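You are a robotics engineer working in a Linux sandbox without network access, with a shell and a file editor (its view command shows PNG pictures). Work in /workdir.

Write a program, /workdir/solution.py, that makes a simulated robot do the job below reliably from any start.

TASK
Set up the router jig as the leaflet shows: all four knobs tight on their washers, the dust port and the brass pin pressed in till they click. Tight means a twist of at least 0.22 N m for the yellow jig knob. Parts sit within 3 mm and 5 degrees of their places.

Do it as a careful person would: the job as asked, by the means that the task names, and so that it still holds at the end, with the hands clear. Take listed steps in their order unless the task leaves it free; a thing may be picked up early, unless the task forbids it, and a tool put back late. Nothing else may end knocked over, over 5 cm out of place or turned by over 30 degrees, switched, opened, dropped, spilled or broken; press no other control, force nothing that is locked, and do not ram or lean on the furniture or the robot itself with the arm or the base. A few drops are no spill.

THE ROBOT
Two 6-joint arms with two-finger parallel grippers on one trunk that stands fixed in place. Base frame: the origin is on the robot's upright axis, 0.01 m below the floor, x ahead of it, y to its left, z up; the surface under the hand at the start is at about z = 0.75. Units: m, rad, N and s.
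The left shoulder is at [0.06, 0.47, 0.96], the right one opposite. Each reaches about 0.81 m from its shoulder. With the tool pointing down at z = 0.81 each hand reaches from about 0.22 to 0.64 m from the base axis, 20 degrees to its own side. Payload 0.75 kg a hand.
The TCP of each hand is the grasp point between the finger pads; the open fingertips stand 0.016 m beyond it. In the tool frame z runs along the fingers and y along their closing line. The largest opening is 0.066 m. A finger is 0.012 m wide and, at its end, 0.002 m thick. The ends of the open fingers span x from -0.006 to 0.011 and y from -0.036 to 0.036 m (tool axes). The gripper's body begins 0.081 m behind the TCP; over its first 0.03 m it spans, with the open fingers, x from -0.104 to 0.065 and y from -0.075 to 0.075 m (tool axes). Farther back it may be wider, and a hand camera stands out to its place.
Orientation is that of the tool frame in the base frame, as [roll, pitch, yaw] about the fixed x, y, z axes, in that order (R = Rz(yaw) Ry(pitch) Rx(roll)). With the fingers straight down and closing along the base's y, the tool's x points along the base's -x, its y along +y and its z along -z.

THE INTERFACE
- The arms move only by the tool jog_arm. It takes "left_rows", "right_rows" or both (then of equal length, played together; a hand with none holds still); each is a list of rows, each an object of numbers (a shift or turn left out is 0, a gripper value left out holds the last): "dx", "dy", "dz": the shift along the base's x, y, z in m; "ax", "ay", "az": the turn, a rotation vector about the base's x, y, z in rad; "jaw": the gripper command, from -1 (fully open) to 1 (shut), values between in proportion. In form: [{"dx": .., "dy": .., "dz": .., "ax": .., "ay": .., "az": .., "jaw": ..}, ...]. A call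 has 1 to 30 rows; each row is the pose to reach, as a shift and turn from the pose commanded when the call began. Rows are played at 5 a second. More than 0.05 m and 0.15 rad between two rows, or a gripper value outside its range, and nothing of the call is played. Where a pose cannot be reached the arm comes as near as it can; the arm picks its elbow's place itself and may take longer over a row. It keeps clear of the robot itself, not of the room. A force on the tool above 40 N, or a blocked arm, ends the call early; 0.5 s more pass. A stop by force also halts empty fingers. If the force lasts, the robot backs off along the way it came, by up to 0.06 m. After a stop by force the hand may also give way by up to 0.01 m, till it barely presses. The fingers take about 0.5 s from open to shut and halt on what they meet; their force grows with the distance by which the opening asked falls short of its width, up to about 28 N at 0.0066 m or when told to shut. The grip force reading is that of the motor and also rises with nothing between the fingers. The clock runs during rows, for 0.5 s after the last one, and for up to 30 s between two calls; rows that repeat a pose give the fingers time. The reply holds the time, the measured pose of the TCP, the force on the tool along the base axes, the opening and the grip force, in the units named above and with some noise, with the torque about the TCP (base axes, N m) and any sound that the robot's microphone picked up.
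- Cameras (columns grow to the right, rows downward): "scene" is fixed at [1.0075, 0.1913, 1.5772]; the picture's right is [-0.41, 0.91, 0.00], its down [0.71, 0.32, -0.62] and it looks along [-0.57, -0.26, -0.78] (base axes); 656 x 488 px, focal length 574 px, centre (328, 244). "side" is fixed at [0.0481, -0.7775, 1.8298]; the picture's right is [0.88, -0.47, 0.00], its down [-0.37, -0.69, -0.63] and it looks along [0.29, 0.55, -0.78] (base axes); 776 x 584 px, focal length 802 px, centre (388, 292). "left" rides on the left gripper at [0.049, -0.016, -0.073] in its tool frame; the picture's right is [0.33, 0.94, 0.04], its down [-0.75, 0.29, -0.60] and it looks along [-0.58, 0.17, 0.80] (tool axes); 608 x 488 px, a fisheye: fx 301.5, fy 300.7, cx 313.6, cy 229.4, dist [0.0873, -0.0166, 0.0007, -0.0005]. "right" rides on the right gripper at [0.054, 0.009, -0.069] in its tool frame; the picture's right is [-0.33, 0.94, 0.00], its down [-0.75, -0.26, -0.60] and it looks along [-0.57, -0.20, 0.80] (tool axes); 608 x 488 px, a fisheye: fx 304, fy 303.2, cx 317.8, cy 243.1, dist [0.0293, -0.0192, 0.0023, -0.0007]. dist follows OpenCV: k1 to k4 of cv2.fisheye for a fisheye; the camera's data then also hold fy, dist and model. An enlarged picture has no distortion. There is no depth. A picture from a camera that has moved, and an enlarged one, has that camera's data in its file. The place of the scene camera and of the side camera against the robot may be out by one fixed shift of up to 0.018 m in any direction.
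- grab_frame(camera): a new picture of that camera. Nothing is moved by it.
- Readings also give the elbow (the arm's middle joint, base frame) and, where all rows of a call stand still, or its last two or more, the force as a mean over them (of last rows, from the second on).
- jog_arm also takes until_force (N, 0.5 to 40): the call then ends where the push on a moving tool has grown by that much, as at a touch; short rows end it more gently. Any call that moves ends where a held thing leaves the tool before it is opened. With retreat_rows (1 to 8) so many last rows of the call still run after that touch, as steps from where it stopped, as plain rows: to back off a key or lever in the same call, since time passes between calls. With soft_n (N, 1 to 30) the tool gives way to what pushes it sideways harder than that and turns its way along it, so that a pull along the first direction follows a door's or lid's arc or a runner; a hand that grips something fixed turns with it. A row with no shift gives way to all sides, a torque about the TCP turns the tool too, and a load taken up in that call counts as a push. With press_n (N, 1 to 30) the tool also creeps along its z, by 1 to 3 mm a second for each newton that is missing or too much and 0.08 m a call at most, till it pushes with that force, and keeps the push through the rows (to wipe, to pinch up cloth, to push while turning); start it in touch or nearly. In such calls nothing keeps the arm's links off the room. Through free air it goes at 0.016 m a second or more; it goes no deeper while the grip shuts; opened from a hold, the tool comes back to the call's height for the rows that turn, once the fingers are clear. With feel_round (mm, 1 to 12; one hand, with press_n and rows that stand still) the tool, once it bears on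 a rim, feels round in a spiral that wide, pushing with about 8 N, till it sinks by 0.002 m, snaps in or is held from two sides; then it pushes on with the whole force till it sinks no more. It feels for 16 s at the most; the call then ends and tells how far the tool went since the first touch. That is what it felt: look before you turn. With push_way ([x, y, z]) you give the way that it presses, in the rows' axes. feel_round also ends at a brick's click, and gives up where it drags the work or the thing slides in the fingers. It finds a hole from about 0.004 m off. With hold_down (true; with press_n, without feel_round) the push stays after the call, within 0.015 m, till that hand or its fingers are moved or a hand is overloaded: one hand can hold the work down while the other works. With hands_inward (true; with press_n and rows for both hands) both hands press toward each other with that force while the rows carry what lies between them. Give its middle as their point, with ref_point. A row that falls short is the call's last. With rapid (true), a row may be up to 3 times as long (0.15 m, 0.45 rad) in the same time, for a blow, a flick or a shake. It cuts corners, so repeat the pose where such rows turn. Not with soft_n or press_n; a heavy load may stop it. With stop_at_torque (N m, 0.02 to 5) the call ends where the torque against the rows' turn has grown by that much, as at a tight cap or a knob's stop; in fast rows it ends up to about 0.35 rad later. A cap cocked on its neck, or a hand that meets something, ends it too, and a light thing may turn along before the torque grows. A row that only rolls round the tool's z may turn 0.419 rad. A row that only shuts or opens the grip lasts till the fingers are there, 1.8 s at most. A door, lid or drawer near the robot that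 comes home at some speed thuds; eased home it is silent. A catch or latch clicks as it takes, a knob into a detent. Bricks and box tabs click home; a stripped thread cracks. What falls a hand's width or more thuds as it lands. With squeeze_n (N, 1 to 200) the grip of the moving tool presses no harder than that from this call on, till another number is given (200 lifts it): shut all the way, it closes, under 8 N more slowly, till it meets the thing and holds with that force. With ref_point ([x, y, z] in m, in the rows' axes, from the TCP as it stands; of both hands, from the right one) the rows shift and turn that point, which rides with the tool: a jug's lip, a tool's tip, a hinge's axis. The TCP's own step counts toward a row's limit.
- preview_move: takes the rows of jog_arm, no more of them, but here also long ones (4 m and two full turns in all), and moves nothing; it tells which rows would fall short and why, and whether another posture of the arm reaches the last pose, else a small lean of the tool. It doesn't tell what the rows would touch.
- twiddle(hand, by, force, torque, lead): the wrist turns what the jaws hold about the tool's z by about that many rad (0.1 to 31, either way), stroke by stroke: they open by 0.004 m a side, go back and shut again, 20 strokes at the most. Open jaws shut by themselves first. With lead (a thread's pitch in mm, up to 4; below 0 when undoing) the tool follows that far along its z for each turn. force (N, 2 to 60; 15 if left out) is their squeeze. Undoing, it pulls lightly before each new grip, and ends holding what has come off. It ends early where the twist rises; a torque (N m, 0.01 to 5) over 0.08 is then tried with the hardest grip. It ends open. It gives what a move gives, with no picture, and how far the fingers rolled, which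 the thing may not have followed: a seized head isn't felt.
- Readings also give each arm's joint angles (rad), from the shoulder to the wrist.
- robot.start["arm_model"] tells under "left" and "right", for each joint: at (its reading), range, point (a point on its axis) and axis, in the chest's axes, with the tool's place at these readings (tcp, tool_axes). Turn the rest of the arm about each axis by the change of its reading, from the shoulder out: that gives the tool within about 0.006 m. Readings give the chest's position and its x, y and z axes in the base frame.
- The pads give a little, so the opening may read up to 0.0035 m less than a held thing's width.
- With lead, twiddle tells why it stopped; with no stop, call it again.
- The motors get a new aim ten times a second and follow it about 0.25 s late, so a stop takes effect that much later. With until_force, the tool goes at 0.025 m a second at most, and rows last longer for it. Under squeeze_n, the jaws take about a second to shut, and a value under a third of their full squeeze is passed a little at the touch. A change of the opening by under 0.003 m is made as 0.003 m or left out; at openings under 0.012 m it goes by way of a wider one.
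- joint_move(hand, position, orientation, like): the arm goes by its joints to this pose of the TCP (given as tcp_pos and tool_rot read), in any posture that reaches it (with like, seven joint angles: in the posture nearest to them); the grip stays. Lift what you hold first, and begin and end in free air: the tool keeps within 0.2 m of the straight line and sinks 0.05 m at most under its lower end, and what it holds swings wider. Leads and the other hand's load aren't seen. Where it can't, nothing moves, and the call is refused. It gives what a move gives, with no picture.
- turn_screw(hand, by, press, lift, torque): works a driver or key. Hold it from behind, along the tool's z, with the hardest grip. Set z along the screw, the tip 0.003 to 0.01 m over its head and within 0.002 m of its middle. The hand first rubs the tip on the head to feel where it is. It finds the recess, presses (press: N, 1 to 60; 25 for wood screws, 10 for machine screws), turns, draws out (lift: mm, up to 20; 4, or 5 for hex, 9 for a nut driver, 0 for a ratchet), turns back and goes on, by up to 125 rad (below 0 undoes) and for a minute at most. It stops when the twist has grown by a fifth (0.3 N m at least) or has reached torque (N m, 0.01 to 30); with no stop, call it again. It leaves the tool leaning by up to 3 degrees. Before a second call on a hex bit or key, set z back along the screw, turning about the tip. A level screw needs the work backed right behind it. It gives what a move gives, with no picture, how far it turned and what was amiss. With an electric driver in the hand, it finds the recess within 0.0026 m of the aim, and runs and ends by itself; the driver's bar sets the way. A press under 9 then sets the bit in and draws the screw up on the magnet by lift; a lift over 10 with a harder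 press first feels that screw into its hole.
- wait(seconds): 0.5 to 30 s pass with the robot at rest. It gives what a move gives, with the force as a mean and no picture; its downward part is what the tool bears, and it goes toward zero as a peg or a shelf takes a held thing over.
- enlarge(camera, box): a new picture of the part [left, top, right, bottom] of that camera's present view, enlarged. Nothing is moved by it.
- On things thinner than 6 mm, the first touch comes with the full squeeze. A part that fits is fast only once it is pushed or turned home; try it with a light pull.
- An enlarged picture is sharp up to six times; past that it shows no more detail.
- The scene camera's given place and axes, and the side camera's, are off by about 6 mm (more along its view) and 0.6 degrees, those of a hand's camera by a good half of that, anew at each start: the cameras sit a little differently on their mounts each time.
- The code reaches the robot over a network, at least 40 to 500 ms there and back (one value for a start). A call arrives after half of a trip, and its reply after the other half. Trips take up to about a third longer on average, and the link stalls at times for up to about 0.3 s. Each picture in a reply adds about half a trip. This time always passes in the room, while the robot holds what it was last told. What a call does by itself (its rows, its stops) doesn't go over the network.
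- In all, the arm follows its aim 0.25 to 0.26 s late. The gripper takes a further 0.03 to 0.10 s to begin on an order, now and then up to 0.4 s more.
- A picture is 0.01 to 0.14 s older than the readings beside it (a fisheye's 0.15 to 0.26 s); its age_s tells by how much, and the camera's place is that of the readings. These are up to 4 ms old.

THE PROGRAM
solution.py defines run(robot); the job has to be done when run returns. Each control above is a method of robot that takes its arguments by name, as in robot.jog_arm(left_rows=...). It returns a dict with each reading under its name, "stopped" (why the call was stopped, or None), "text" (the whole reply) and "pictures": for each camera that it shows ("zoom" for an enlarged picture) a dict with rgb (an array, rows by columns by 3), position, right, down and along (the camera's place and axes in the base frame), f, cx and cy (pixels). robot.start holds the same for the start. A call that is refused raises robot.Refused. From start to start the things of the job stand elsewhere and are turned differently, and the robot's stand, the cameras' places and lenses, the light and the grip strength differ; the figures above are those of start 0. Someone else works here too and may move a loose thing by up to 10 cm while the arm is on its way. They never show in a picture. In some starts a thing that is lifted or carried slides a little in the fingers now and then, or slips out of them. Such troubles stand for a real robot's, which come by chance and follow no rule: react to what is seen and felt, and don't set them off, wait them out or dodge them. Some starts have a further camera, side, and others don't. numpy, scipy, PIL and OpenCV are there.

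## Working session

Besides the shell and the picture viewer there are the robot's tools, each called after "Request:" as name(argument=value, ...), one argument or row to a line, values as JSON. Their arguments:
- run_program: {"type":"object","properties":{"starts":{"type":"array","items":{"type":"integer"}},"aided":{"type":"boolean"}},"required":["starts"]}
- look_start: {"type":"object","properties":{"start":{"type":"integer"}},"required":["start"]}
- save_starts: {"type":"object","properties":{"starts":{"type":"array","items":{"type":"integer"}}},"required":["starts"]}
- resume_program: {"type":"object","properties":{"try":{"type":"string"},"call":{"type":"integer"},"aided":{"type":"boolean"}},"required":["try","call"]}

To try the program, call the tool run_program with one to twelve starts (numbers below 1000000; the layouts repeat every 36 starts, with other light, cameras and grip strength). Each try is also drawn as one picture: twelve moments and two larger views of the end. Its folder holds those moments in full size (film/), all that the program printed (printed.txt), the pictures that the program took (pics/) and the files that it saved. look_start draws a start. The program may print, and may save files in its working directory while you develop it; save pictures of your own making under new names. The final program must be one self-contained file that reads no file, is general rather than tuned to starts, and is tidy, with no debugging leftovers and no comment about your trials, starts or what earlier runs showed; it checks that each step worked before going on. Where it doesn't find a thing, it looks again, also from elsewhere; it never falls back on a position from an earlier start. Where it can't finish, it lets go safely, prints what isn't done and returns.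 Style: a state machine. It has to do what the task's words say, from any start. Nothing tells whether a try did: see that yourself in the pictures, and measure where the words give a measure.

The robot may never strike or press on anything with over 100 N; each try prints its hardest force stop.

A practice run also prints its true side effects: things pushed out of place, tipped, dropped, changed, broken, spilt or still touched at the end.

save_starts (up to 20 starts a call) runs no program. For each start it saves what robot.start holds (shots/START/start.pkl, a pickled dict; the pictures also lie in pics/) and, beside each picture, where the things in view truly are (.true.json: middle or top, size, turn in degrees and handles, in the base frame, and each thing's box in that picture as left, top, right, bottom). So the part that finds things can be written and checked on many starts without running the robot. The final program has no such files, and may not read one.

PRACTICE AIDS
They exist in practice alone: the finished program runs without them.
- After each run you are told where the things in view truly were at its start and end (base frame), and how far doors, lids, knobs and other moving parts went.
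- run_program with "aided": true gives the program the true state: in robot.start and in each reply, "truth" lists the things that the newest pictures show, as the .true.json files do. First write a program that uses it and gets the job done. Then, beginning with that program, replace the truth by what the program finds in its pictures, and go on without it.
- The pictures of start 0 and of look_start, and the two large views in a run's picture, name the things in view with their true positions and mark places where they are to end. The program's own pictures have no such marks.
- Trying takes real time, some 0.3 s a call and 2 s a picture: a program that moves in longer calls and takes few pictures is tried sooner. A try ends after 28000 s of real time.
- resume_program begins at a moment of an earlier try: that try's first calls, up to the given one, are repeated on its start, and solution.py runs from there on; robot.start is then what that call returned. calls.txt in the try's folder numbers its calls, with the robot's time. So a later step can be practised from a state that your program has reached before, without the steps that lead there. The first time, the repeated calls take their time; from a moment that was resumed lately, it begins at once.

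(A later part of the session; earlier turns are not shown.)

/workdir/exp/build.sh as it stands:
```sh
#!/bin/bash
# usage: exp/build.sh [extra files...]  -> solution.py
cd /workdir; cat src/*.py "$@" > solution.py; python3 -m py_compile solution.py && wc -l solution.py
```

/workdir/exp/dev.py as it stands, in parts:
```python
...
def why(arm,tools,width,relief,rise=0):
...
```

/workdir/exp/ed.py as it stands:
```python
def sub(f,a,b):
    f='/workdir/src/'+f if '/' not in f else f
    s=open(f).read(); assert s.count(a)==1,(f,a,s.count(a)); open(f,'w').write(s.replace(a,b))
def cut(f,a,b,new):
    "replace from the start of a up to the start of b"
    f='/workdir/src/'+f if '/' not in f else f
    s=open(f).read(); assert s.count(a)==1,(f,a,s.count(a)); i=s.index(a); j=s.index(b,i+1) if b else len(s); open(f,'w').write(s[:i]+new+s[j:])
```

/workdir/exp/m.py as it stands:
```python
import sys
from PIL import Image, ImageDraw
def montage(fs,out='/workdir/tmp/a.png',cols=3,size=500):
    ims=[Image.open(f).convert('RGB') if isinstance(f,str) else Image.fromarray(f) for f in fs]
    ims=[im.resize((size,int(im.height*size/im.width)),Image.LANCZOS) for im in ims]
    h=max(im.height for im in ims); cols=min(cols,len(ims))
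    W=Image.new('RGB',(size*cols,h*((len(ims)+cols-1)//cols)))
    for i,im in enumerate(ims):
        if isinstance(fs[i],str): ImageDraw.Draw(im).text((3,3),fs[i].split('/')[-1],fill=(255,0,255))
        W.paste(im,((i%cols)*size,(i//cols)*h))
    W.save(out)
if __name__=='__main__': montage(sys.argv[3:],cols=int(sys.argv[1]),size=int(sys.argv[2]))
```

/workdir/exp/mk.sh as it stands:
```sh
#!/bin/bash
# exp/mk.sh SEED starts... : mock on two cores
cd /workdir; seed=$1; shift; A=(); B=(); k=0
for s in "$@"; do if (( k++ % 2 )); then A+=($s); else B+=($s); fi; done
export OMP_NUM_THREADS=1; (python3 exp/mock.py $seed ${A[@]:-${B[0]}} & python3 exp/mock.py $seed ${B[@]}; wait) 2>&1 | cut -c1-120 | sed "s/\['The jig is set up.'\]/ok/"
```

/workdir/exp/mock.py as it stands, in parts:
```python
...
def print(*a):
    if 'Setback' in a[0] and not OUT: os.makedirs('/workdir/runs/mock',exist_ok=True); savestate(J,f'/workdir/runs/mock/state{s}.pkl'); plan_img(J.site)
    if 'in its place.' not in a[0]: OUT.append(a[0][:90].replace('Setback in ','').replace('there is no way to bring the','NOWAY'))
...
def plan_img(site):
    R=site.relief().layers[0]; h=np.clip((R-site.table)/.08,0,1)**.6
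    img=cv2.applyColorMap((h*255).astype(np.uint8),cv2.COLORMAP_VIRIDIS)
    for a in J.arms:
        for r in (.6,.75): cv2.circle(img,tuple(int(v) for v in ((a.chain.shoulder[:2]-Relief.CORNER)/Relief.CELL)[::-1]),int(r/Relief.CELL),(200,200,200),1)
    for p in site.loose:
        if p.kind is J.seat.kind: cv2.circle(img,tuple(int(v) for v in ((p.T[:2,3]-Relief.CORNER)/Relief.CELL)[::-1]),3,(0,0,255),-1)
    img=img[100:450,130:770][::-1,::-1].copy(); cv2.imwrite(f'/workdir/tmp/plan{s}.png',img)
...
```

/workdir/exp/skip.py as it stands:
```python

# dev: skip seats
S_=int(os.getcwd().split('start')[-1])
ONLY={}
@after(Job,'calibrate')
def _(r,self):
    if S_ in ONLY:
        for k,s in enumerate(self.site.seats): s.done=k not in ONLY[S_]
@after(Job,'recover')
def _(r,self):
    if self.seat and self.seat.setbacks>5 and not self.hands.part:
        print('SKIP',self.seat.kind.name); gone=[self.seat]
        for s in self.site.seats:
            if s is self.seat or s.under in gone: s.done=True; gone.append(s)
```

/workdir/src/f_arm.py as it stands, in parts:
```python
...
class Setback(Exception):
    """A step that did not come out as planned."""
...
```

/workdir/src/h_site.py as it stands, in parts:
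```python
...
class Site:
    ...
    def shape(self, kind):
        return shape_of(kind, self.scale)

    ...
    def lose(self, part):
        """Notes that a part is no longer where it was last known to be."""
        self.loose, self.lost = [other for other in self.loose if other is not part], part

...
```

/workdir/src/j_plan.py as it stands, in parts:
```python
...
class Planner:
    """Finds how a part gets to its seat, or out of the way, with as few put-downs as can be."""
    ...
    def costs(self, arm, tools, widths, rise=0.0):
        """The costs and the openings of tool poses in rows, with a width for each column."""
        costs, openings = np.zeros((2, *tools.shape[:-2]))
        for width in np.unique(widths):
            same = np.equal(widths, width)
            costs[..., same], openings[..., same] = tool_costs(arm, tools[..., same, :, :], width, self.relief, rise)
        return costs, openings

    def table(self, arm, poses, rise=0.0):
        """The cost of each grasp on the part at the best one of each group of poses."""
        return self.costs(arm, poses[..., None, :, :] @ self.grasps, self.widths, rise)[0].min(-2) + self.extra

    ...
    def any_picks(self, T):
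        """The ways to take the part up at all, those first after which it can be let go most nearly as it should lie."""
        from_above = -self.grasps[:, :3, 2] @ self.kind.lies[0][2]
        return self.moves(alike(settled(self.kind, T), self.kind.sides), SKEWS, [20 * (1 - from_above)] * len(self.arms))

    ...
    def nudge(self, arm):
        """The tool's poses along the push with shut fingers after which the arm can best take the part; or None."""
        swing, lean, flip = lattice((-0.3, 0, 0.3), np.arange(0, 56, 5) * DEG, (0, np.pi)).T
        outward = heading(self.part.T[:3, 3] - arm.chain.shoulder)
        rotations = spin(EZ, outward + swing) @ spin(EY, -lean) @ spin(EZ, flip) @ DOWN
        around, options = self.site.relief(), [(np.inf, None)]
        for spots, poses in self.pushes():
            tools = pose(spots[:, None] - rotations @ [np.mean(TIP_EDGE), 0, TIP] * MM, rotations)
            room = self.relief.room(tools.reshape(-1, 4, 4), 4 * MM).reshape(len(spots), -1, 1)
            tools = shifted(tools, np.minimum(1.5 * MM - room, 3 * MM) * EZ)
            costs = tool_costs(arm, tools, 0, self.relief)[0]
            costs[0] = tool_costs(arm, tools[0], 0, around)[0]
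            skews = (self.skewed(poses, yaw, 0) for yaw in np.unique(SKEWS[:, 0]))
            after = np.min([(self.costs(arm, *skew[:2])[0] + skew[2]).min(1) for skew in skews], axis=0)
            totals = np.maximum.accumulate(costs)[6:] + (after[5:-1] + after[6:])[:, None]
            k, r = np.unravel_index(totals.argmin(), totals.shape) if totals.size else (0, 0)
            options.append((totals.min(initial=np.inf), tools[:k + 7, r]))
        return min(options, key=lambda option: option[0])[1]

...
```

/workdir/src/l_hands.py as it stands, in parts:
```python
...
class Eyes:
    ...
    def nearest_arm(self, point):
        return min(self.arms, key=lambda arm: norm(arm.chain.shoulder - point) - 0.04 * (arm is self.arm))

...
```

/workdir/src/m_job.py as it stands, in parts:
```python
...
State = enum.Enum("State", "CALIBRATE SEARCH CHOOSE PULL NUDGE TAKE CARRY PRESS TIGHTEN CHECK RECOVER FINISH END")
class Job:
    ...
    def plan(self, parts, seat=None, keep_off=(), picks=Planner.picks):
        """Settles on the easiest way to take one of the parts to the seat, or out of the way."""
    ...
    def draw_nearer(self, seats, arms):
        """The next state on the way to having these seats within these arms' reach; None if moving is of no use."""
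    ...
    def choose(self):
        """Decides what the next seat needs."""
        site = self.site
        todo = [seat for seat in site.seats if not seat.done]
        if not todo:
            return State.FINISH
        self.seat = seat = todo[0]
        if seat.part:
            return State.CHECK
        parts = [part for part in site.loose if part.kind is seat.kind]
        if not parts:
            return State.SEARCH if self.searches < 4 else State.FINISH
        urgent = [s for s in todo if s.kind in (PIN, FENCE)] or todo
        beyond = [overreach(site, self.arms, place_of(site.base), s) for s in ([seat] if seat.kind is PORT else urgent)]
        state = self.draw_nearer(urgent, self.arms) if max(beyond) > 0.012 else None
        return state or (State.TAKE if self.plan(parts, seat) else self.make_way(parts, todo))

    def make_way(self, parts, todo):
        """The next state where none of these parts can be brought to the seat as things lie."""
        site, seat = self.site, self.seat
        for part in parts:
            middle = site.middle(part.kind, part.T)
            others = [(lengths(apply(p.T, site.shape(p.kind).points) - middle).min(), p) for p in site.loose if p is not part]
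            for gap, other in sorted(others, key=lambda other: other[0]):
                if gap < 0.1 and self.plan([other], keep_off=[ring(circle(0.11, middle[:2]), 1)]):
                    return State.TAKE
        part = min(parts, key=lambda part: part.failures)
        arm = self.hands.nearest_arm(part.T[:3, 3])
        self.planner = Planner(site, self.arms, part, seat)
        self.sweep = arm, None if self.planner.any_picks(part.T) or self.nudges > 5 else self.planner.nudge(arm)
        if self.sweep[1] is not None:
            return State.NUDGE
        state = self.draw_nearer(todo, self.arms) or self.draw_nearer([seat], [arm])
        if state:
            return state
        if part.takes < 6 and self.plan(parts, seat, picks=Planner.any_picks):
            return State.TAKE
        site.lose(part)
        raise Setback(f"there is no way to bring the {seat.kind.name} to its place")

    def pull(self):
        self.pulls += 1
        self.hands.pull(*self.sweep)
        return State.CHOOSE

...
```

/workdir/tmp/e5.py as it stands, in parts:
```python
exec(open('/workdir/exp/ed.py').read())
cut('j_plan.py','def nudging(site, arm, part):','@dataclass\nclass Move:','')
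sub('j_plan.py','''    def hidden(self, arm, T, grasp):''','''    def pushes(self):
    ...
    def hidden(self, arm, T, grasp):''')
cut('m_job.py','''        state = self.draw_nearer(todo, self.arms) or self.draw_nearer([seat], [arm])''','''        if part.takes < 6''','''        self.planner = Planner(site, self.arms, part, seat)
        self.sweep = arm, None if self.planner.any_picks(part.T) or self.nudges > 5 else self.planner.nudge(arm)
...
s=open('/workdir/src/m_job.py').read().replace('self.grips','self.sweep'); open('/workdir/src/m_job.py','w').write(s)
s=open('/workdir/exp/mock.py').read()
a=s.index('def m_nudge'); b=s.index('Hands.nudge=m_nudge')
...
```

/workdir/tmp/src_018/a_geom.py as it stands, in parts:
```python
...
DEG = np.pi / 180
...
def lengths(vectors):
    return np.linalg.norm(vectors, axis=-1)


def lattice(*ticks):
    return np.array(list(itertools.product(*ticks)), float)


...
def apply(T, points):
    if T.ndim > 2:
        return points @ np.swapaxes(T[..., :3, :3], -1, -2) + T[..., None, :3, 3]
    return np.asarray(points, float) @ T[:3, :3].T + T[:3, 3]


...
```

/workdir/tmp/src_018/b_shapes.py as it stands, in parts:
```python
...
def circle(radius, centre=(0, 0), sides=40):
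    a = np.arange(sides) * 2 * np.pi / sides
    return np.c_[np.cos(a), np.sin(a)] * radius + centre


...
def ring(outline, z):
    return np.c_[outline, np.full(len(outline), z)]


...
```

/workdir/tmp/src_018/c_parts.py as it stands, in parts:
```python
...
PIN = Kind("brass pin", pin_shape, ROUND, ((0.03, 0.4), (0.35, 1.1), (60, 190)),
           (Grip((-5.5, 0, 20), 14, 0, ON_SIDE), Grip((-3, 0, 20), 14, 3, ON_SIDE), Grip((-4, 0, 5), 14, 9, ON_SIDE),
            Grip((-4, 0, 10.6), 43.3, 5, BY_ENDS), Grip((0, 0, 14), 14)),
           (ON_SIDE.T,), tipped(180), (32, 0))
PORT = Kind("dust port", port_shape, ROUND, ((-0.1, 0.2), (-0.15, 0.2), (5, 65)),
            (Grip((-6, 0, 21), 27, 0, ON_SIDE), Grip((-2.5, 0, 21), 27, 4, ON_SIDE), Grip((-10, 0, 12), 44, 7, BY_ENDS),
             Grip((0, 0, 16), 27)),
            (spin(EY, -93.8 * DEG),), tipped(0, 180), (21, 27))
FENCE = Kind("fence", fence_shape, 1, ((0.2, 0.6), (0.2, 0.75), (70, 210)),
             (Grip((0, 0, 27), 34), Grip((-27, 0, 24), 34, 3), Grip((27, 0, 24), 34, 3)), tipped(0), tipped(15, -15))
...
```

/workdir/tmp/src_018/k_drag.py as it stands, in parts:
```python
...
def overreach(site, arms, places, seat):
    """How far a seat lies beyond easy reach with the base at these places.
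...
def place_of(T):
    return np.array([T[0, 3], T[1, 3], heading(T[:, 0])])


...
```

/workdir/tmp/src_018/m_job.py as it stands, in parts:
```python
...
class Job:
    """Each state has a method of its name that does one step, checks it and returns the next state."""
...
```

```bash
cd /workdir && cat exp/mock.py && grep -n "def nudge" -A22 src/l_hands.py
```

```text
"kinematic mock: planning dead ends and crashes, no pictures"
exec(open('/workdir/exp/dev.py').read())
import os
os.makedirs('/tmp/mock',exist_ok=True); os.chdir('/tmp/mock')
class Rob:
    start=pickle.load(open('/workdir/shots/0/start.pkl','rb'))
    class Refused(Exception): pass
def m_follow(self,path,opening=None):
    path=np.array(path); assert not np.isnan(path).any()
    self.reading=path[-1]; self.aim=path[-1]
    if opening is not None: self.opening=self.width=opening
def m_grip(self,o):
    self.opening=o; self.width=o if o>0 else (J.move.width if CUR[0]=='take' else .007 if CUR[0]=='pull' else .025 if CUR[0]=='press' else .034)
def m_roll(self,a,pace,**o):
    self.reading=self.reading+np.eye(6)[5]*a*self.chain.side; ROLL[0]+=a>0
    return not(o and ROLL[0]%6==0)
Arm.follow=m_follow; Arm.grip=m_grip; Arm.roll=m_roll; Arm.relax=Arm.anchor=lambda s:None; Hands.tighten=lambda s:True
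Arm.haul=lambda s,tools:m_follow(s,s.joints(tools))
Eyes.see=lambda s,part:part.T
Eyes.see_held=lambda s,view=None:None
def sb(s,radius=0): s.base=s.site.base
Eyes.see_base=sb
Eyes.gauge=lambda s,seat:s.offset(seat,s.held_pose)
Arm.push=lambda s,*a:setattr(s,"clicks",s.clicks+1)
Hands.inspect=lambda s,seat:(sb(s),shifted(s.site.goal(seat),EZ*.006*(bool(seat.kind.crown) and not seat.fast)))[1]
Eyes.scan=Eyes.confirm=lambda s,k,spot,v:[]
_nd=Hands.nudge
def m_nudge(s,arm,tools):
    _nd(s,arm,tools); p=J.planner.part; t=apply(tools,np.array([[np.mean(TIP_EDGE),0,TIP]])*MM)[:,0]
    sp,ps=min(J.planner.pushes(),key=lambda x:norm((x[0][0]-t[0])[:2])); p.T=ps[len(t)-1]
    builtins.print('nudge',arm.name,(t[[0,-1]]*1e3).round().tolist(),J.site.middle(p.kind,p.T)*1e3,round(heading(p.T[:,0])/DEG),'lean',round(angle_between(tools[0,:3,2],-EZ)/DEG))
Hands.nudge=m_nudge
CUR=['']; ROLL=[0]; N={}
for st in State:
    if st is State.END: continue
    def wrap_(name,old):
        def new(self): CUR[0]=name; N[name]=N.get(name,0)+1; return old(self)
        setattr(Job,name,new)
    wrap_(st.name.lower(),getattr(Job,st.name.lower()))
OUT=[]
import builtins
def print(*a):
    if 'Setback' in a[0] and not OUT: os.makedirs('/workdir/runs/mock',exist_ok=True); savestate(J,f'/workdir/runs/mock/state{s}.pkl'); plan_img(J.site)
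    if 'in its place.' not in a[0]: OUT.append(a[0][:90].replace('Setback in ','').replace('there is no way to bring the','NOWAY'))
def m_search(self):
    p,self.site.lost=self.site.lost,None; self.searches+=1
    if p and not OUT:
        p.T=lying(self.site.shape(p.kind),p.kind.lies[0] if p.kind.sides>1 else spin(EZ,heading(p.T[:,0])),np.r_[self.site.middle(p.kind,p.T)[:2],self.site.board[2,3]]); self.site.loose.append(p)
    return State.CHOOSE
Job.search=m_search
def plan_img(site):
    R=site.relief().layers[0]; h=np.clip((R-site.table)/.08,0,1)**.6
    img=cv2.applyColorMap((h*255).astype(np.uint8),cv2.COLORMAP_VIRIDIS)
    for a in J.arms:
        for r in (.6,.75): cv2.circle(img,tuple(int(v) for v in ((a.chain.shoulder[:2]-Relief.CORNER)/Relief.CELL)[::-1]),int(r/Relief.CELL),(200,200,200),1)
    for p in site.loose:
        if p.kind is J.seat.kind: cv2.circle(img,tuple(int(v) for v in ((p.T[:2,3]-Relief.CORNER)/Relief.CELL)[::-1]),3,(0,0,255),-1)
    img=img[100:450,130:770][::-1,::-1].copy(); cv2.imwrite(f'/workdir/tmp/plan{s}.png',img)
seed=int(sys.argv[1])
for s in (map(int,sys.argv[2:]) if len(sys.argv)>2 else range(36)):
    rng=np.random.default_rng(seed*100+s); J=Job(Rob); N.clear(); OUT.clear(); t=time.time()
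    for a in J.arms: a.errors[:6]=rng.normal(0,[.012,.012,.02,.04,.04,.04])
    site=truth_site(s,(seed%2,0))
    for p in site.loose:
        p.T=site.grounded(p.kind,p.T,p.T[:3,3]+EZ,[p])[0]; site.tread(p.kind,p.T)
    def cal(self=J):
        for a in J.arms: park(a,J.relief)
        J.site=site; J.hands=Hands(J.arms,site); J.hands.arm=J.arms[0]; return State.CHOOSE
    J.calibrate=cal
    J.run(); builtins.print(s,f"takes={N.get('take')} pulls={N.get('pull')} {time.time()-t:.0f}s",OUT[:3],OUT[-1] if len(OUT)>3 else '',flush=True)
462:    def nudge(self, arm, tools):
463-        """Pushes with the shut fingers through these poses."""
464-        self.use(arm)
465-        self.go(raised(arm, tools[0], HOVER), 4 * MM)
466-        self.lower_to(tools[0])
467-        arm.follow(arm.joints(np.r_[tools, tools[-2:-4:-1]]))
468-        self.rise()
469-
470-    def pull(self, arm, tools):
471-        """Draws the base along by a stud."""
472-        self.use(arm)
473-        on_base = inv(self.site.base) @ tools
474-        self.go(raised(arm, tools[0], 0.045), 0.025)
475-        self.see_base()
476-        self.lower_to(self.base @ on_base[0])
477-        arm.grip(0)
478-        if not 3 * MM < arm.width < 12 * MM:
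479-            raise Setback("the fingers missed the stud")
480-        grasp = inv(self.site.base) @ arm.tool
481-        arm.haul(self.site.base @ on_base[1:] @ inv(on_base[0]) @ grasp)
482-        self.site.set_base(arm.tool @ inv(grasp))
483-        arm.grip(0.025)
484-        self.rise(0.045)
```

```bash
cd /workdir && exp/mk.sh 1 8 && python3 exp/m.py 2 900 tmp/plan8.png shots/8/pics/000_scene.png && python3 tmp/t5.py
```

```text
8 takes=5 pulls=3 13s ['CHOOSE: NOWAY comb to its place', 'Not done: comb, washer, washer, washer, washer, knob, knob, k
8 takes=5 pulls=3 13s ['CHOOSE: NOWAY comb to its place', 'Not done: comb, washer, washer, washer, washer, knob, knob, k
[ 0.43  0.2  -1.76]
[[651.0, 147.0], [642.0, 125.0]] 7 end [662.  83.] -84 start 20 20 path 7 after []
[[645.0, 148.0], [643.0, 84.0]] 17 end [676.  51.] -65 start 20 20 path 17 after []
[[640.0, 147.0], [662.0, 79.0]] 19 end [684.  36.] -86 start 22 22 path 19 after []
[[668.0, 146.0], [658.0, 120.0]] 8 end [659.  76.] -86 start 17 17 path 8 after []
[[663.0, 148.0], [660.0, 76.0]] 19 end [659.  31.] -92 start 18 18 path 19 after []
[[657.0, 147.0], [666.0, 120.0]] 8 end [662.  76.] -98 start 19 19 path 8 after []
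[[686.0, 146.0], [659.0, 79.0]] 19 end [635.  37.] -98 start 13 12 path 19 after []
[[681.0, 147.0], [679.0, 83.0]] 17 end [643.  52.] -119 start 15 15 path 16 after []
[[675.0, 146.0], [683.0, 123.0]] 7 end [659.  83.] -100 start 16 13 path 7 after []
[[620.0, 69.0], [638.0, 62.0]] 6 end [665.  91.] -85 start 3 3 path 3 after []
[[619.0, 64.0], [663.0, 62.0]] 12 end [678.  99.] -65 start 3 3 path 3 after [10]
[[619.0, 58.0], [688.0, 81.0]] 19 end [694. 120.] -51 start 1 1 path 2 after [17]
[[621.0, 98.0], [647.0, 87.0]] 8 end [676.  88.] -86 start 14 14 path 8 after []
[[620.0, 92.0], [691.0, 90.0]] 19 end [721.  89.] -92 start 14 14 path 16 after []
[[620.0, 87.0], [647.0, 96.0]] 8 end [676.  93.] -98 start 6 6 path 8 after []
[[622.0, 126.0], [688.0, 99.0]] 19 end [692.  60.] -133 start 18 18 path 18 after []
[[620.0, 121.0], [664.0, 119.0]] 12 end [677.  82.] -119 start 18 18 path 12 after []
[[621.0, 115.0], [640.0, 122.0]] 6 end [665.  91.] -99 start 16 16 path 6 after []
[[677.0, 34.0], [679.0, 98.0]] 17 end [646. 131.] -65 start 0 0 path 0 after [9]
[[682.0, 35.0], [660.0, 103.0]] 19 end [638. 146.] -86 start 0 0 path 0 after [17]
[[636.0, 36.0], [663.0, 103.0]] 19 end [687. 144.] -98 start 1 1 path 11 after []
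[[647.0, 36.0], [639.0, 59.0]] 7 end [663.  99.] -100 start 1 0 path 0 after []
[[702.0, 113.0], [684.0, 120.0]] 6 end [657.  91.] -85 start 1 0 path 0 after []
[[703.0, 118.0], [659.0, 120.0]] 12 end [644.  83.] -65 start 0 0 path 0 after [8]
[[703.0, 124.0], [634.0, 101.0]] 19 end [628.  62.] -51 start 1 0 path 0 after [9]
[[702.0, 90.0], [631.0, 92.0]] 19 end [601.  93.] -92 start 0 0 path 0 after [14]
```

View /workdir/tmp/a.png

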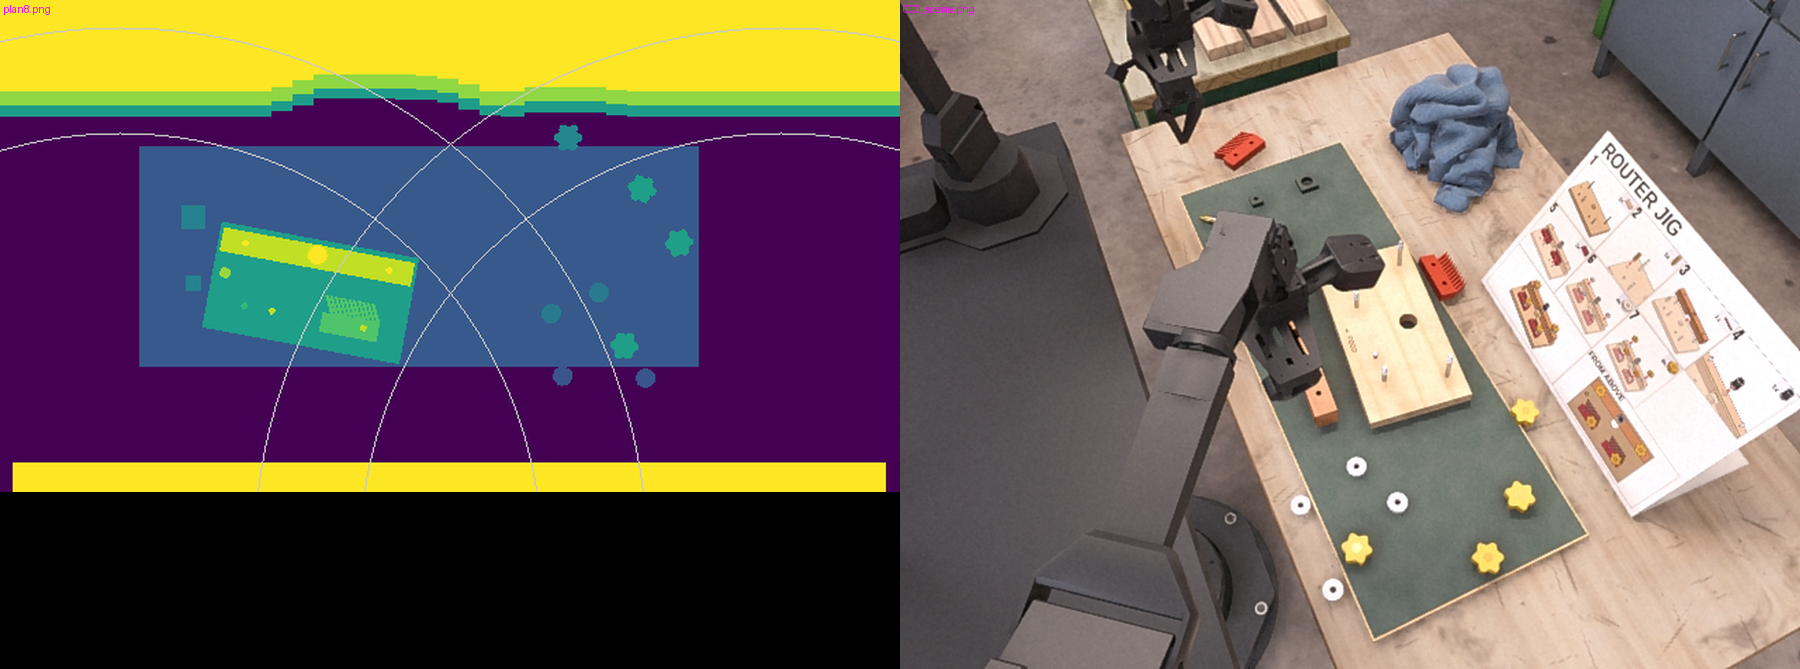

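```bash
cd /workdir && cat > tmp/ed5.py <<'EOF'
exec(open('/workdir/exp/ed.py').read())
cut('m_job.py','    def make_way(self, parts, todo):','    def pull(self):','''    def make_way(self, parts, todo):
        """The next state where none of these parts can be brought to the seat as things lie."""
        site, seat = self.site, self.seat
        for part in parts:
            middle = site.middle(part.kind, part.T)
            gaps = [(lengths(apply(p.T, site.shape(p.kind).points) - middle).min(), p) for p in site.loose if p is not part]
            for gap, neighbour in sorted(gaps, key=lambda pair: pair[0]):
                if gap < 0.1 and self.plan([neighbour], keep_off=[ring(circle(0.11, middle[:2]), 1)]):
                    return State.TAKE
        part = min(parts, key=lambda part: part.failures)
        near = self.hands.nearest_arm(part.T[:3, 3])
        self.planner = Planner(site, self.arms, part, seat)
        if self.planner.any_picks(part.T):
            state = self.draw_nearer(todo, self.arms) or self.draw_nearer([seat], [near])
        else:
            self.sweep = self.planner.nudge(near) if self.nudges < 6 else None
            state = State.NUDGE if self.sweep else self.draw_nearer(site.seats, [a for a in self.arms if a is not near])
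        if state:
            return state
        if part.takes < 6 and self.plan(parts, seat, picks=Planner.any_picks):
            return State.TAKE
        site.lose(part)
        raise Setback(f"there is no way to bring the {seat.kind.name} to its place")

''')
sub('j_plan.py','''        """The tool's poses along the push with shut fingers after which the arm can best take the part; or None."""
        swing, lean, flip = lattice((-0.3, 0, 0.3), np.arange(0, 56, 5) * DEG, (0, np.pi)).T''','''        """The arm and its tool's poses for the push with shut fingers after which it best takes the part; or None."""
        swing, lean, flip = lattice(np.linspace(-0.4, 0.4, 5), np.arange(0, 57, 4) * DEG, (0, np.pi)).T''')
sub('j_plan.py','''options.append((totals.min(initial=np.inf), tools[:k + 7, r]))''','''options.append((totals.min(initial=np.inf), (arm, tools[:k + 7, r])))''')
EOF
python3 tmp/ed5.py && for k in 1 2 3; do (python3 exp/mock.py $k 8 & python3 exp/mock.py $((k+3)) 8; wait) | cut -c1-250; done
```

```text
8 takes=11 pulls=9 81s ['CHOOSE: NOWAY comb to its place', 'Not done: comb, washer, washer, washer, washer, knob, knob, knob, knob'] 
nudge left [[619.0, 64.0, 753.0], [663.0, 62.0, 747.0]] [677.72  98.88 751.02] -65 lean 48
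8 takes=21 pulls=9 94s ['The jig is set up.'] 
nudge left [[619.0, 64.0, 754.0], [663.0, 62.0, 754.0]] [677.72  98.88 751.02] -65 lean 52
8 takes=20 pulls=9 91s ['The jig is set up.'] 
nudge left [[619.0, 64.0, 754.0], [663.0, 62.0, 754.0]] [677.72  98.88 751.02] -65 lean 44
8 takes=21 pulls=9 92s ['The jig is set up.'] 
nudge left [[619.0, 64.0, 754.0], [663.0, 62.0, 754.0]] [677.72  98.88 751.02] -65 lean 52
8 takes=20 pulls=7 77s ['The jig is set up.'] 
nudge left [[619.0, 64.0, 753.0], [663.0, 62.0, 747.0]] [677.72  98.88 751.02] -65 lean 48
8 takes=21 pulls=9 94s ['The jig is set up.'] 
```

```bash
cd /workdir && timeout 570 exp/mk.sh 1 $(seq 0 7) $(seq 9 35) | sort -n | tr '\n' ';'
```

```text
0 takes=13 pulls=1 20s ok ;1 takes=18 pulls=2 38s ok ;2 takes=16 pulls=2 35s ok ;3 takes=14 pulls=3 12s ok ;4 takes=16 pulls=3 16s ok ;5 takes=15 pulls=3 13s ok ;6 takes=17 pulls=2 14s ok ;7 takes=15 pulls=2 13s ok ;9 takes=16 pulls=2 46s ok ;10 takes=15 pulls=1 13s ok ;11 takes=15 pulls=2 11s ok ;12 takes=17 pulls=2 25s ok ;13 takes=16 pulls=2 12s ok ;14 takes=14 pulls=2 28s ok ;15 takes=15 pulls=2 10s ok ;16 takes=14 pulls=2 18s ok ;17 takes=14 pulls=2 9s ok ;18 takes=15 pulls=1 9s ok ;19 takes=15 pulls=2 10s ok ;20 takes=15 pulls=2 14s ok ;21 takes=19 pulls=2 22s ok ;22 takes=17 pulls=2 15s ok ;23 takes=14 pulls=2 8s ok ;24 takes=15 pulls=2 14s ok ;25 takes=18 pulls=3 45s ok ;26 takes=14 pulls=1 10s ok ;27 takes=16 pulls=3 13s ok ;28 takes=15 pulls=1 26s ok ;29 takes=16 pulls=3 14s ok ;30 takes=15 pulls=3 30s ok ;31 takes=14 pulls=2 9s ok ;32 takes=17 pulls=2 59s ok ;33 takes=107 pulls=None 126s ['Not done: brass pin, fence, dust port, comb, comb, washer, washer, washer, washer, knob, ;34 takes=13 pulls=1 7s ok ;35 takes=16 pulls=2 12s ok ;
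```

```bash
cd /workdir && cat tmp/o.py && exp/build.sh exp/x.py exp/skip.py tmp/o.py && rm -rf tmp/src_019 && cp -r src tmp/src_019 && du -sh runs
```

```text
LIMIT=5400
2749 solution.py
3.2G	runs
```

```bash
cd /workdir && sed 's/^seed=int(sys.argv\[1\])/_tk=Job.carry\ndef tk(s):\n    p=s.planner.part; a=(p.T[:3,3]*1e3).round(); r=_tk(s); builtins.print(p.kind.name,s.move.arm.name,round(s.move.cost,1),"seat",s.planner.seat and s.planner.seat.kind.name,len(s.planner.keep_off),a,"->",(p.T[:3,3]*1e3).round(),round(tilt_of(p.T),2),round(heading(p.T[:,0])\/DEG),r)\n    if N["carry"]>10: sys.exit()\n    return r\nJob.carry=tk\nseed=int(sys.argv[1])/' exp/mock.py > tmp/mock2.py && python3 tmp/mock2.py 1 33
```

```text
brass pin left 14.0 seat brass pin 0 [598. 246. 756.] -> [443. 223. 756.] 1.57 35 State.CHOOSE
brass pin left 7.4 seat brass pin 0 [443. 223. 756.] -> [443. 223. 756.] 1.57 35 State.CHOOSE
brass pin left 7.4 seat brass pin 0 [443. 223. 756.] -> [443. 223. 756.] 1.57 35 State.CHOOSE
brass pin left 7.4 seat brass pin 0 [443. 223. 756.] -> [443. 223. 756.] 1.57 35 State.CHOOSE
brass pin left 14.9 seat brass pin 0 [443. 223. 756.] -> [443. 223. 756.] 1.57 35 State.CHOOSE
brass pin left 14.9 seat brass pin 0 [443. 223. 756.] -> [430. 207. 756.] 1.57 -115 State.CHOOSE
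brass pin left 15.2 seat brass pin 0 [430. 207. 756.] -> [430. 207. 756.] 1.57 -115 State.CHOOSE
brass pin left 15.2 seat brass pin 0 [430. 207. 756.] -> [430. 207. 756.] 1.57 -115 State.CHOOSE
brass pin left 15.2 seat brass pin 0 [430. 207. 756.] -> [430. 207. 756.] 1.57 -115 State.CHOOSE
brass pin left 15.2 seat brass pin 0 [430. 207. 756.] -> [430. 207. 756.] 1.57 -115 State.CHOOSE
brass pin left 15.2 seat brass pin 0 [430. 207. 756.] -> [430. 207. 756.] 1.57 -115 State.CHOOSE
```

```bash
cd /workdir && cat > tmp/ed5.py <<'EOF'
s=open('/workdir/exp/mock.py').read()
s=s.replace("seed=int(sys.argv[1])","""_tk=Job.carry
def tk(s):
    P=s.planner; p=P.part; a=s.hands.arm; g=s.hands.grasp
    goals,rise=P.goals
    for w in (0,1.5e-3): builtins.print(w,P.costs(a,goals[:,None]@g,[a.width+w],rise)[0].min(),end='; ')
    builtins.print(why(a,goals@g,a.width+1.5e-3,P.relief,rise), overreach(s.site,s.arms,place_of(s.site.base),P.seat), place_of(s.site.base),goals[0,:3,3],[np.sort(P.table(b,goals,rise))[:5].round(1) for b in s.arms])
    r=_tk(s)
    if N["carry"]>2: plan_img(s.site); sys.exit()
    return r
Job.carry=tk
seed=int(sys.argv[1])""")
open('/workdir/tmp/mock2.py','w').write(s)
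EOF
python3 tmp/ed5.py; python3 tmp/mock2.py 1 33
```

```text
0 inf; 0.0015 inf; ('left', [24, 0, 0, 0, 0], []) 0.0 [0.52 0.03 1.47] [ 0.5  -0.1   0.77] [array([6.7, 9.5, 9.9, inf, inf]), array([0.1, 0.1, 0.1, 0.1, 0.2])]
0 6.745907022127273; 0.0015 inf; ('left', [24, 24, 24, 5, 3], [[12.0, -9.0, 6.0], [12.0, -34.0, 2.0]]) 0.0 [0.52 0.03 1.47] [ 0.5  -0.1   0.77] [array([6.7, 9.5, 9.9, inf, inf]), array([0.1, 0.1, 0.1, 0.1, 0.2])]
0 6.745907022127259; 0.0015 inf; ('left', [24, 24, 24, 5, 3], [[12.0, -9.0, 6.0], [12.0, -34.0, 2.0]]) 0.0 [0.52 0.03 1.47] [ 0.5  -0.1   0.77] [array([6.7, 9.5, 9.9, inf, inf]), array([0.1, 0.1, 0.1, 0.1, 0.2])]
```

View /workdir/tmp/plan33.png

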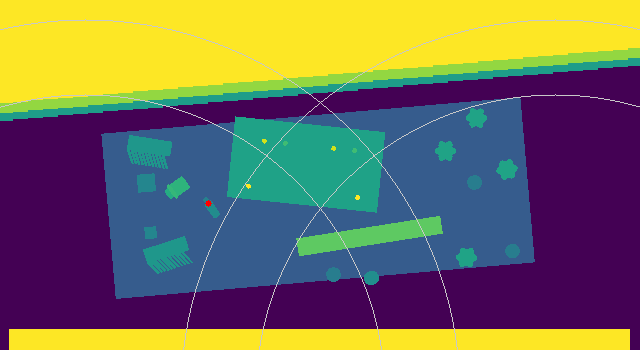

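```bash
cd /workdir && grep -n "class Seat" -B2 -A18 src/*.py | cut -d- -f3- | head -40 && cat > tmp/ed5.py <<'EOF'
exec(open('/workdir/exp/ed.py').read())
sub('m_job.py','''        urgent = [s for s in todo if s.kind in (PIN, FENCE)] or todo
        beyond = [overreach(site, self.arms, place_of(site.base), s) for s in ([seat] if seat.kind is PORT else urgent)]
        state = self.draw_nearer(urgent, self.arms) if max(beyond) > 0.012 else None
''','''        most_tried = max(parts, key=lambda part: part.takes)
        if most_tried.takes > 3 and not seat.arm:
            seat.arm = self.hands.nearest_arm(most_tried.T[:3, 3])
        first = [s for s in todo if s.kind in (PIN, FENCE)]
        urgent, arms = ([seat], [seat.arm]) if seat.arm else (first or todo, self.arms)
        beyond = [overreach(site, arms, place_of(site.base), s) for s in ([seat] if seat.kind is PORT else urgent)]
        state = self.draw_nearer(urgent, arms) if max(beyond) > 0.012 else None
''')
sub('m_job.py','''            state = self.draw_nearer(todo, self.arms) or self.draw_nearer([seat], [near])
''','''            state = None if seat.arm else self.draw_nearer(todo, self.arms)
            if not state:
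                seat.arm, state = near, self.draw_nearer([seat], [near])
''')
EOF
python3 tmp/ed5.py
```

```text
@dataclass(eq=False)
src/c_parts.py:206:class Seat:
    """A part's place on the base, how far it slides down its guide to get there, and the seat below it."""
    kind: Kind
    spot: tuple
    depth: float
    under: object = None
    part: object = None
    fast: bool = False
    done: bool = False
    setbacks: int = 0


@dataclass(eq=False)
class Part:
    kind: Kind
    T: np.ndarray
    failures: int = 0
    takes: int = 0
```

```bash
cd /workdir && cat src/h_site.py; sed -n 1,200p exp/x.py
```

```text
# ---------------------------------------------------------------- what is known of the table

def backdrop(front, points=np.zeros((0, 3))):
    """A stepped slope that stands for the leaflet and all else behind the front line and these points."""
    clouds = []
    for y in np.arange(-0.75, 0.75, 0.03):
        foot = np.max(points[:, 0] + 0.02 - 0.3 * np.maximum(np.abs(points[:, 1] - y) - 0.05, 0),
                      initial=front[0, 3] + 0.045 + (front[1, 3] - y) * front[1, 0])
        for z in (0.02, 0.05, 0.09, 0.13, 0.18, 0.23, 0.29):
            clouds.append(lattice((foot + 0.5 * (z - 0.02), 1.1), (y - 0.016, y + 0.016), (front[2, 3] + z,)))
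    return clouds


class Site:
    """Where the board, the base and the parts are believed to be."""

    def __init__(self, scale, board, base):
        self.scale, self.board, self.base = scale, board, base
        self.unit = scale * MM
        self.seats = seats_in_order()
        self.loose = []
        self.lost = None
        self.trodden = np.zeros((0, 3))
        self.jigs = {}
        self.tread(BASE, base)

    @property
    def table(self):
        return self.board[2, 3] - BOARD_HEIGHT * self.unit

    def shape(self, kind):
        return shape_of(kind, self.scale)

    def goal(self, seat):
        return self.base @ pose(np.array(seat.spot) * self.unit)

    def middle(self, kind, T):
        corners = self.shape(kind).corners
        return T[..., :3, 3] + T[..., :3, :3] @ (corners.min(0) + corners.max(0)) / 2

    def foot(self, kind, T):
        """The point under a thing's middle at the level on which it rests."""
        lowest = apply(T, self.shape(kind).corners)[..., 2:].min(-2)
        return self.middle(kind, T) * [1, 1, 0] + lowest * EZ

    def is_on_guide(self, kind, T):
        return any(seat.kind is kind and norm((self.goal(seat) - T)[:2, 3]) < 6 * MM for seat in self.seats)

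    def is_beyond_board(self, T):
        return T[0, 3] > self.board[0, 3] and abs(apply(inv(self.board), T[:3, 3])[1]) > 215 * self.unit

    def missing(self, kind):
        """How many parts of this kind are neither on the jig nor known to lie anywhere."""
        return sum(s.kind is kind and not s.part for s in self.seats) - sum(p.kind is kind for p in self.loose)

    def tread(self, kind, T):
        """Notes that the room where this thing stands is not part of the backdrop."""
        self.trodden = np.r_[self.trodden, apply(T, self.shape(kind).corners)]

    def set_base(self, T):
        self.base = flat(np.r_[T[:2, 3], self.base[2, 3]], heading(T[:, 0]))

    @property
    def mounted(self):
        """The seats whose parts are down on the base, but for the knobs, which may be turned any way."""
        return tuple(seat for seat in self.seats if seat.part and seat.done and seat.kind is not KNOB)

    def jig(self):
        """The shape of the base with what is mounted on it."""
        if self.mounted not in self.jigs:
            self.jigs[self.mounted] = base_shape(self.scale)
            for seat in self.mounted:
                self.jigs[self.mounted].include(self.shape(seat.kind), seat.spot, 0.5)
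        return self.jigs[self.mounted]

    def bodies(self, without=()):
        """The kind and the pose of everything on the board."""
        bodies = [(part.kind, part.T) for part in self.loose if part not in without]
        if BASE not in without:
            bodies += [(BASE, self.base)]
        for seat in self.seats:
            if seat.part and seat not in without:
                bodies += [(seat.kind, self.goal(seat) @ flat((0, 0, 0), turn * DEG))
                           for turn in ((0, 30) if seat.kind is KNOB else (0,))]
        return bodies

    def solids(self, without=(), grow=MM):
        return sum((self.shape(kind).solids.at(T, grow) for kind, T in self.bodies(without)), Solids())

    def clouds(self, without=()):
        """The corners of the convex bodies of everything on the board, its holders included."""
        holders = [apply(self.board, cloud) for cloud in self.shape(BOARD).clouds[1:]]
        return holders + [apply(T, cloud) for kind, T in self.bodies(without) for cloud in self.shape(kind).clouds]

    def odds(self, variety):
        """Where a part is to be looked for: on the board, less so around it, and not where something else is."""
        def around(margin):
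            return apply(self.board, slab + np.sign(slab) * [margin, margin, 0])

        slab = self.shape(BOARD).clouds[0]
        taken = [lattice((-0.2, 0.19), (-0.7, 0.7), (0.83, 0.875)), lattice((-0.2, 0.2), (-0.9, 0.9), (self.table,)),
                 apply(self.base, ring(circle(17, BIT_HOLE), 0) * self.unit), *self.clouds([BASE] if variety else [])]
        return [(around(1), 0), (around(0.11 + 0.05 * min(variety, 2)), 0.75), (around(0.01), 1)] + [(c, 0) for c in taken]

    def add(self, kind, T):
        """Notes a part that was found, unless something known is in its place."""
        if self.missing(kind) and (self.solids().gap(apply(T, self.shape(kind).inner)) < 0).mean() < 0.15:
            self.loose.append(Part(kind, T))
            self.tread(kind, T)

    def lose(self, part):
        """Notes that a part is no longer where it was last known to be."""
        self.loose, self.lost = [other for other in self.loose if other is not part], part

    def relief(self, without=(), inset=0.0):
        slab = self.shape(BOARD).clouds[0]
        away = self.board[:3, 1] * np.sign(self.board[0, 1])
        front = flat(self.board[:3, 3] + away * slab[:, 1].max(), heading(away))
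        slab = apply(self.board, slab - np.sign(slab) * [inset, inset, 0])
        return Relief(self.table, [slab, PLATFORM] + self.clouds(without) + backdrop(front, self.trodden))

    def grounded(self, kind, T, eye, without=()):
        """T slid along the line of sight till the part rests on what is under it, and how far it had to sink."""
        points = apply(T, self.shape(kind).points)
        heights = self.relief(without, inset=4 * MM).height(points)
        gaps = points[:, 2] - np.where(heights > points[:, 2] + 7 * MM, self.table, heights)
        sight = unit(self.middle(kind, T) - eye)
        return shifted(T, sight * np.clip(gaps.min(), -7 * MM, 7 * MM) / max(-sight[2], 0.5)), gaps.min()



# ---- dev wrapper: logs to log.txt / pickles, overlays to seeNNN.jpg
import pickle, os, time, traceback, builtins
np.set_printoptions(suppress=True,precision=1,linewidth=170)
_LOG=open('log.txt','w',buffering=1); CALLS=[]; VIEWS=[]; CAL={}; NPIC=[0]; NCALL=[0]; _T0=time.time()
def log(*a): builtins.print(*a,file=_LOG)
def print(*a):
    log('>>',*a)
    if 'in its place.' not in str(a[0]) and a not in SAID: builtins.print(*[str(x)[:110].replace('Setback in ','') for x in a]); SAID.add(a)
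SAID=set()
def pack(v):
    a,p,q,w=v.source
    return (a.name,{**p,'rgb':cv2.imencode('.jpg',p['rgb'],[1,95])[1]},q,w)
def overlay(view,shape,T,hiding):
    NPIC[0]+=1; img=view.rgb.copy()
    for u in view.project(apply(T,visible_outline(shape,T,view,8,hiding)[0])): cv2.circle(img,(int(u[0]*16),int(u[1]*16)),16,(255,0,255),-1,cv2.LINE_AA,4)
    cv2.imwrite(f'see{NPIC[0]:03d}.jpg',img[...,::-1],[1,70]); return NPIC[0]
def after(owner,name):
    def deco(fn):
        old=getattr(owner,name) if owner else globals()[name]
        def new(*a,**k):
            r=old(*a,**k); fn(r,*a,**k); return r
        setattr(owner,name,new) if owner else globals().__setitem__(name,new)
    return deco
JOB=[None]
def kname(shape): return next((k.name for k in PARTS if JOB[0].site.shape(k) is shape),'jig')
@after(None,'match')
def _(fit,shape,guesses,view,prior,radius,hiding):
    n=overlay(view,shape,fit.T,hiding); d=step_between(guesses[0],fit.T)*1e3
    log(f'   #{n} {kname(shape)} sup={fit.support:.2f}/{fit.weakest:.2f} n={fit.points} d={d[:3]} {d[3:].round()}')
    if fit.support<.68: VIEWS.append(('match',pack(view),n,kname(shape),guesses,fit.T,hiding.planes))
@after(None,'tint_match')
def _(r,kind,shape,T,view,hiding):
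    n=overlay(view,shape,T,hiding); f=refine(shape,T,[view],ON_TABLE,3,hiding); VIEWS.append(('identify',pack(view),n,kind.name,T,hiding.planes))
    log(f'   #{n} id {kind.name} sup={f.support:.2f} tint={r:.2f} at={T[:3,3]*1e3} tilt={tilt_of(T)/DEG:.0f} h={JOB[0].site.grounded(kind,T,view.eye)[1]*1e3:.1f}')
@after(Eyes,'identify')
def _(r,self,kind,T): log('     ->',round(r[0],2))
@after(None,'candidates')
def _(r,kind,shape,view,centre,*a):
    if not hasattr(view,'logged'): view.logged=1; VIEWS.append(('scan',pack(view),centre))
    if kind is not BASE: log('   cand',len(VIEWS),kind.name,[round(float(s),2) for s,_ in r])
@after(Eyes,'gauge')
def _(r,self,seat): log('    offset',r*1e3,'tilt',round(tilt_of(self.held_pose)*1e3),'F',self.arm.reply[self.arm.name+'_wrist_force'])
LASTFITS=[]
@after(None,'refine')
def _(r,shape,T,views,prior,reach=12,hiding=None,anchor=None):
    if prior is ON_GUIDE: LASTFITS.append((r,shape,views[0],hiding))
@after(Eyes,'inspect')
def _(r,self,seat):
    f,shape,view,hiding=max(LASTFITS,key=lambda x:x[0].support); n=overlay(view,shape,f.T,hiding)
    log(f'   #{n} inspect',r is not None,f'sup={f.support:.2f} n={f.points}',self.offset(seat,f.T)*1e3,'tilt',round(tilt_of(f.T)*1e3))
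    if f.support<.68: VIEWS.append(('inspect',pack(view),n,seat.kind.name,self.base,seat.spot,hiding.planes))
    LASTFITS.clear()
@after(Calibration,'solve')
def _(r,self):
    log('cal',self.scale,r[:3,3]*1e3,heading(r[:,0])/DEG,[len(s) for s in self.sightings.values()],len(self.mounts),*[a.errors*1e3 for a in self.arms])
    CAL.update(scale=self.scale,base=r,errors=[a.errors for a in self.arms],sightings=list(self.sightings.values()),mounts=[self.mounts.get(a) for a in self.arms])
@after(None,'find_board')
def _(r,*a): log('board',round(r.support,2),r.T[:3,3]*1e3,heading(r.T[:,0])/DEG); CAL['board']=r.T
@after(Arm,'trim')
def _(r,self,goal,point,tol=0,tries=0):
    if tries>3: log('    trim',(apply(self.tool,point)-apply(goal,point))*1e3,step_between(goal,self.tool)[3:].round(3)*1e3,'call',NCALL[0])
@after(Arm,'jog')
def _(r,self,steps,opening=None,**o):
    R=self.reply; n=self.name; extra=[l for l in R['text'].split('\n') if not l.startswith(('left_','right_','chest','clock','left joints','right joints','stops so far'))]
    CALLS.append((NCALL[0],n,None if self.aim is None else self.aim.copy(),np.array(steps[-1]),self.reading,R[n+'_wrist_force'],R[n+'_moment'],self.width,o,extra))
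    if o or not r or opening==0 or 'heard' in R['text']: log(f'    jog{NCALL[0]}',o or '',f'q6={self.reading[5]:.2f} w={self.width*1e3:.1f} g={R[n+"_grasp_force"]}','F',R[n+'_wrist_force'],'M',R[n+'_moment'],extra)
SPOT=[0]; _ph=Hands.push_home
def _ph2(self,line,point): SPOT[0]=apply(line,point); return _ph(self,line,point)
Hands.push_home=_ph2
@after(Arm,'push')
def _(r,self,line,point,force): log('    push',force,'F',self.reply[self.name+'_wrist_force'],'bias',(apply(line,point)-SPOT[0])[:2]*1e3,'tip',(apply(self.tool,point)-SPOT[0])*1e3,'lean',round(angle_between(line[:3,2],-EZ)/DEG))
@after(Hands,'pull')
def _(r,self,arm,tools): log('    base now',place_of(self.site.base)*[1e3,1e3,1/DEG])
@after(Mover,'plan')
def _(r,self): log('    mover from',self.start*[1e3,1e3,1/DEG],[(p.seat.spot[:2],(p.places[-1]*[1e3,1e3,1/DEG]).round().tolist()) for p in r[0]],[p.kind.name for p in r[1]])
@after(Job,'plan')
def _(r,self,parts,seat=None,**k):
    m=self.move; log('    plan',parts[0].kind.name,'seat' if seat else 'park',*([m.arm.name,round(m.cost,1),'at',m.T[:3,3]*1e3,'lean',round(angle_between((m.T@m.grasp)[:3,2],-EZ)/DEG),'open',round(m.opening*1e3)] if r else ['NONE']))
@after(Planner,'destination')
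def _(r,self,arm,grasp,*a,**k): log('    dest',*([r[2],r[0][:3,3]*1e3,'lean',round(angle_between((r[0]@grasp)[:3,2],-EZ)/DEG),'cam',round((r[0]@grasp)[2,0],1)] if r else ['NONE']))
def _state(name):
    old=getattr(Job,name)
    def new(self):
        log(f'{name.upper()} {self.seat.kind.name if self.seat else ""} call={NCALL[0]} real={time.time()-_T0:.0f} cpu={time.process_time():.0f}')
        snapshot(self,name)
        try: r=old(self)
        except (Setback,self.robot.Refused): raise
        except Exception as e:
            log(traceback.format_exc()); raise Setback('CRASH '+repr(e))
        return State.FINISH if STOP(self,name) and r is not State.END else r
    setattr(Job,name,new)
for _s in State:
    if _s is not State.END: _state(_s.name.lower())
class _P(pickle.Pickler):
    def persistent_id(s,o):
        if isinstance(o,Kind): return 'g:'+next(k for k,v in globals().items() if v is o)
        if isinstance(o,type) and globals().get(o.__name__) is o: return 'g:'+o.__name__
        if isinstance(o,_Count): return 'robot'
class _U(pickle.Unpickler):
    def persistent_load(s,p): return s.robot if p=='robot' else globals()[p[2:]]
import gzip
def snapshot(job,name):
    for a in job.arms: a.reply={k:v for k,v in a.reply.items() if k not in('pictures','truth')}; a.lens={**a.lens,'rgb':None}
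    with gzip.open(f'state{NCALL[0]}.pkl','wb',1) as f: _P(f).dump((job,name,CAL,START[0]))
class Timeout(BaseException): pass
LIMIT=3600; START=[None]; RESUME=None
def STOP(job,name): return False
class _Count:
    def __init__(s,r): s.r=r
    def __getattr__(s,n):
        v=getattr(s.r,n)
        if n in('start','Refused'): return v
        if time.time()-_T0>LIMIT: raise Timeout()
        NCALL[0]+=1; return v
def MAIN(job,name): job.run(State[name.upper()])
def run(robot):
    if RESUME:
        u=_U(gzip.open(f'/workdir/runs/{RESUME[0]}/state{RESUME[1]}.pkl')); u.robot=_Count(robot); JOB[0],name,cal,START[0]=u.load(); CAL.update(cal); NCALL[0]=RESUME[1]
    else:
        st=START[0]={k:v for k,v in robot.start.items() if k!='truth'}; st['pictures']={k:{**p,'rgb':None} for k,p in st['pictures'].items()}
        JOB[0],name=Job(_Count(robot)),'calibrate'
    try: MAIN(JOB[0],name)
    except Timeout: print('TIMEOUT')
    finally:
        pickle.dump(dict(calls=CALLS,views=VIEWS,start=START[0],**CAL),open('log.pkl','wb'))
        builtins.print(f'real {time.time()-_T0:.0f} cpu {time.process_time():.0f}')
```

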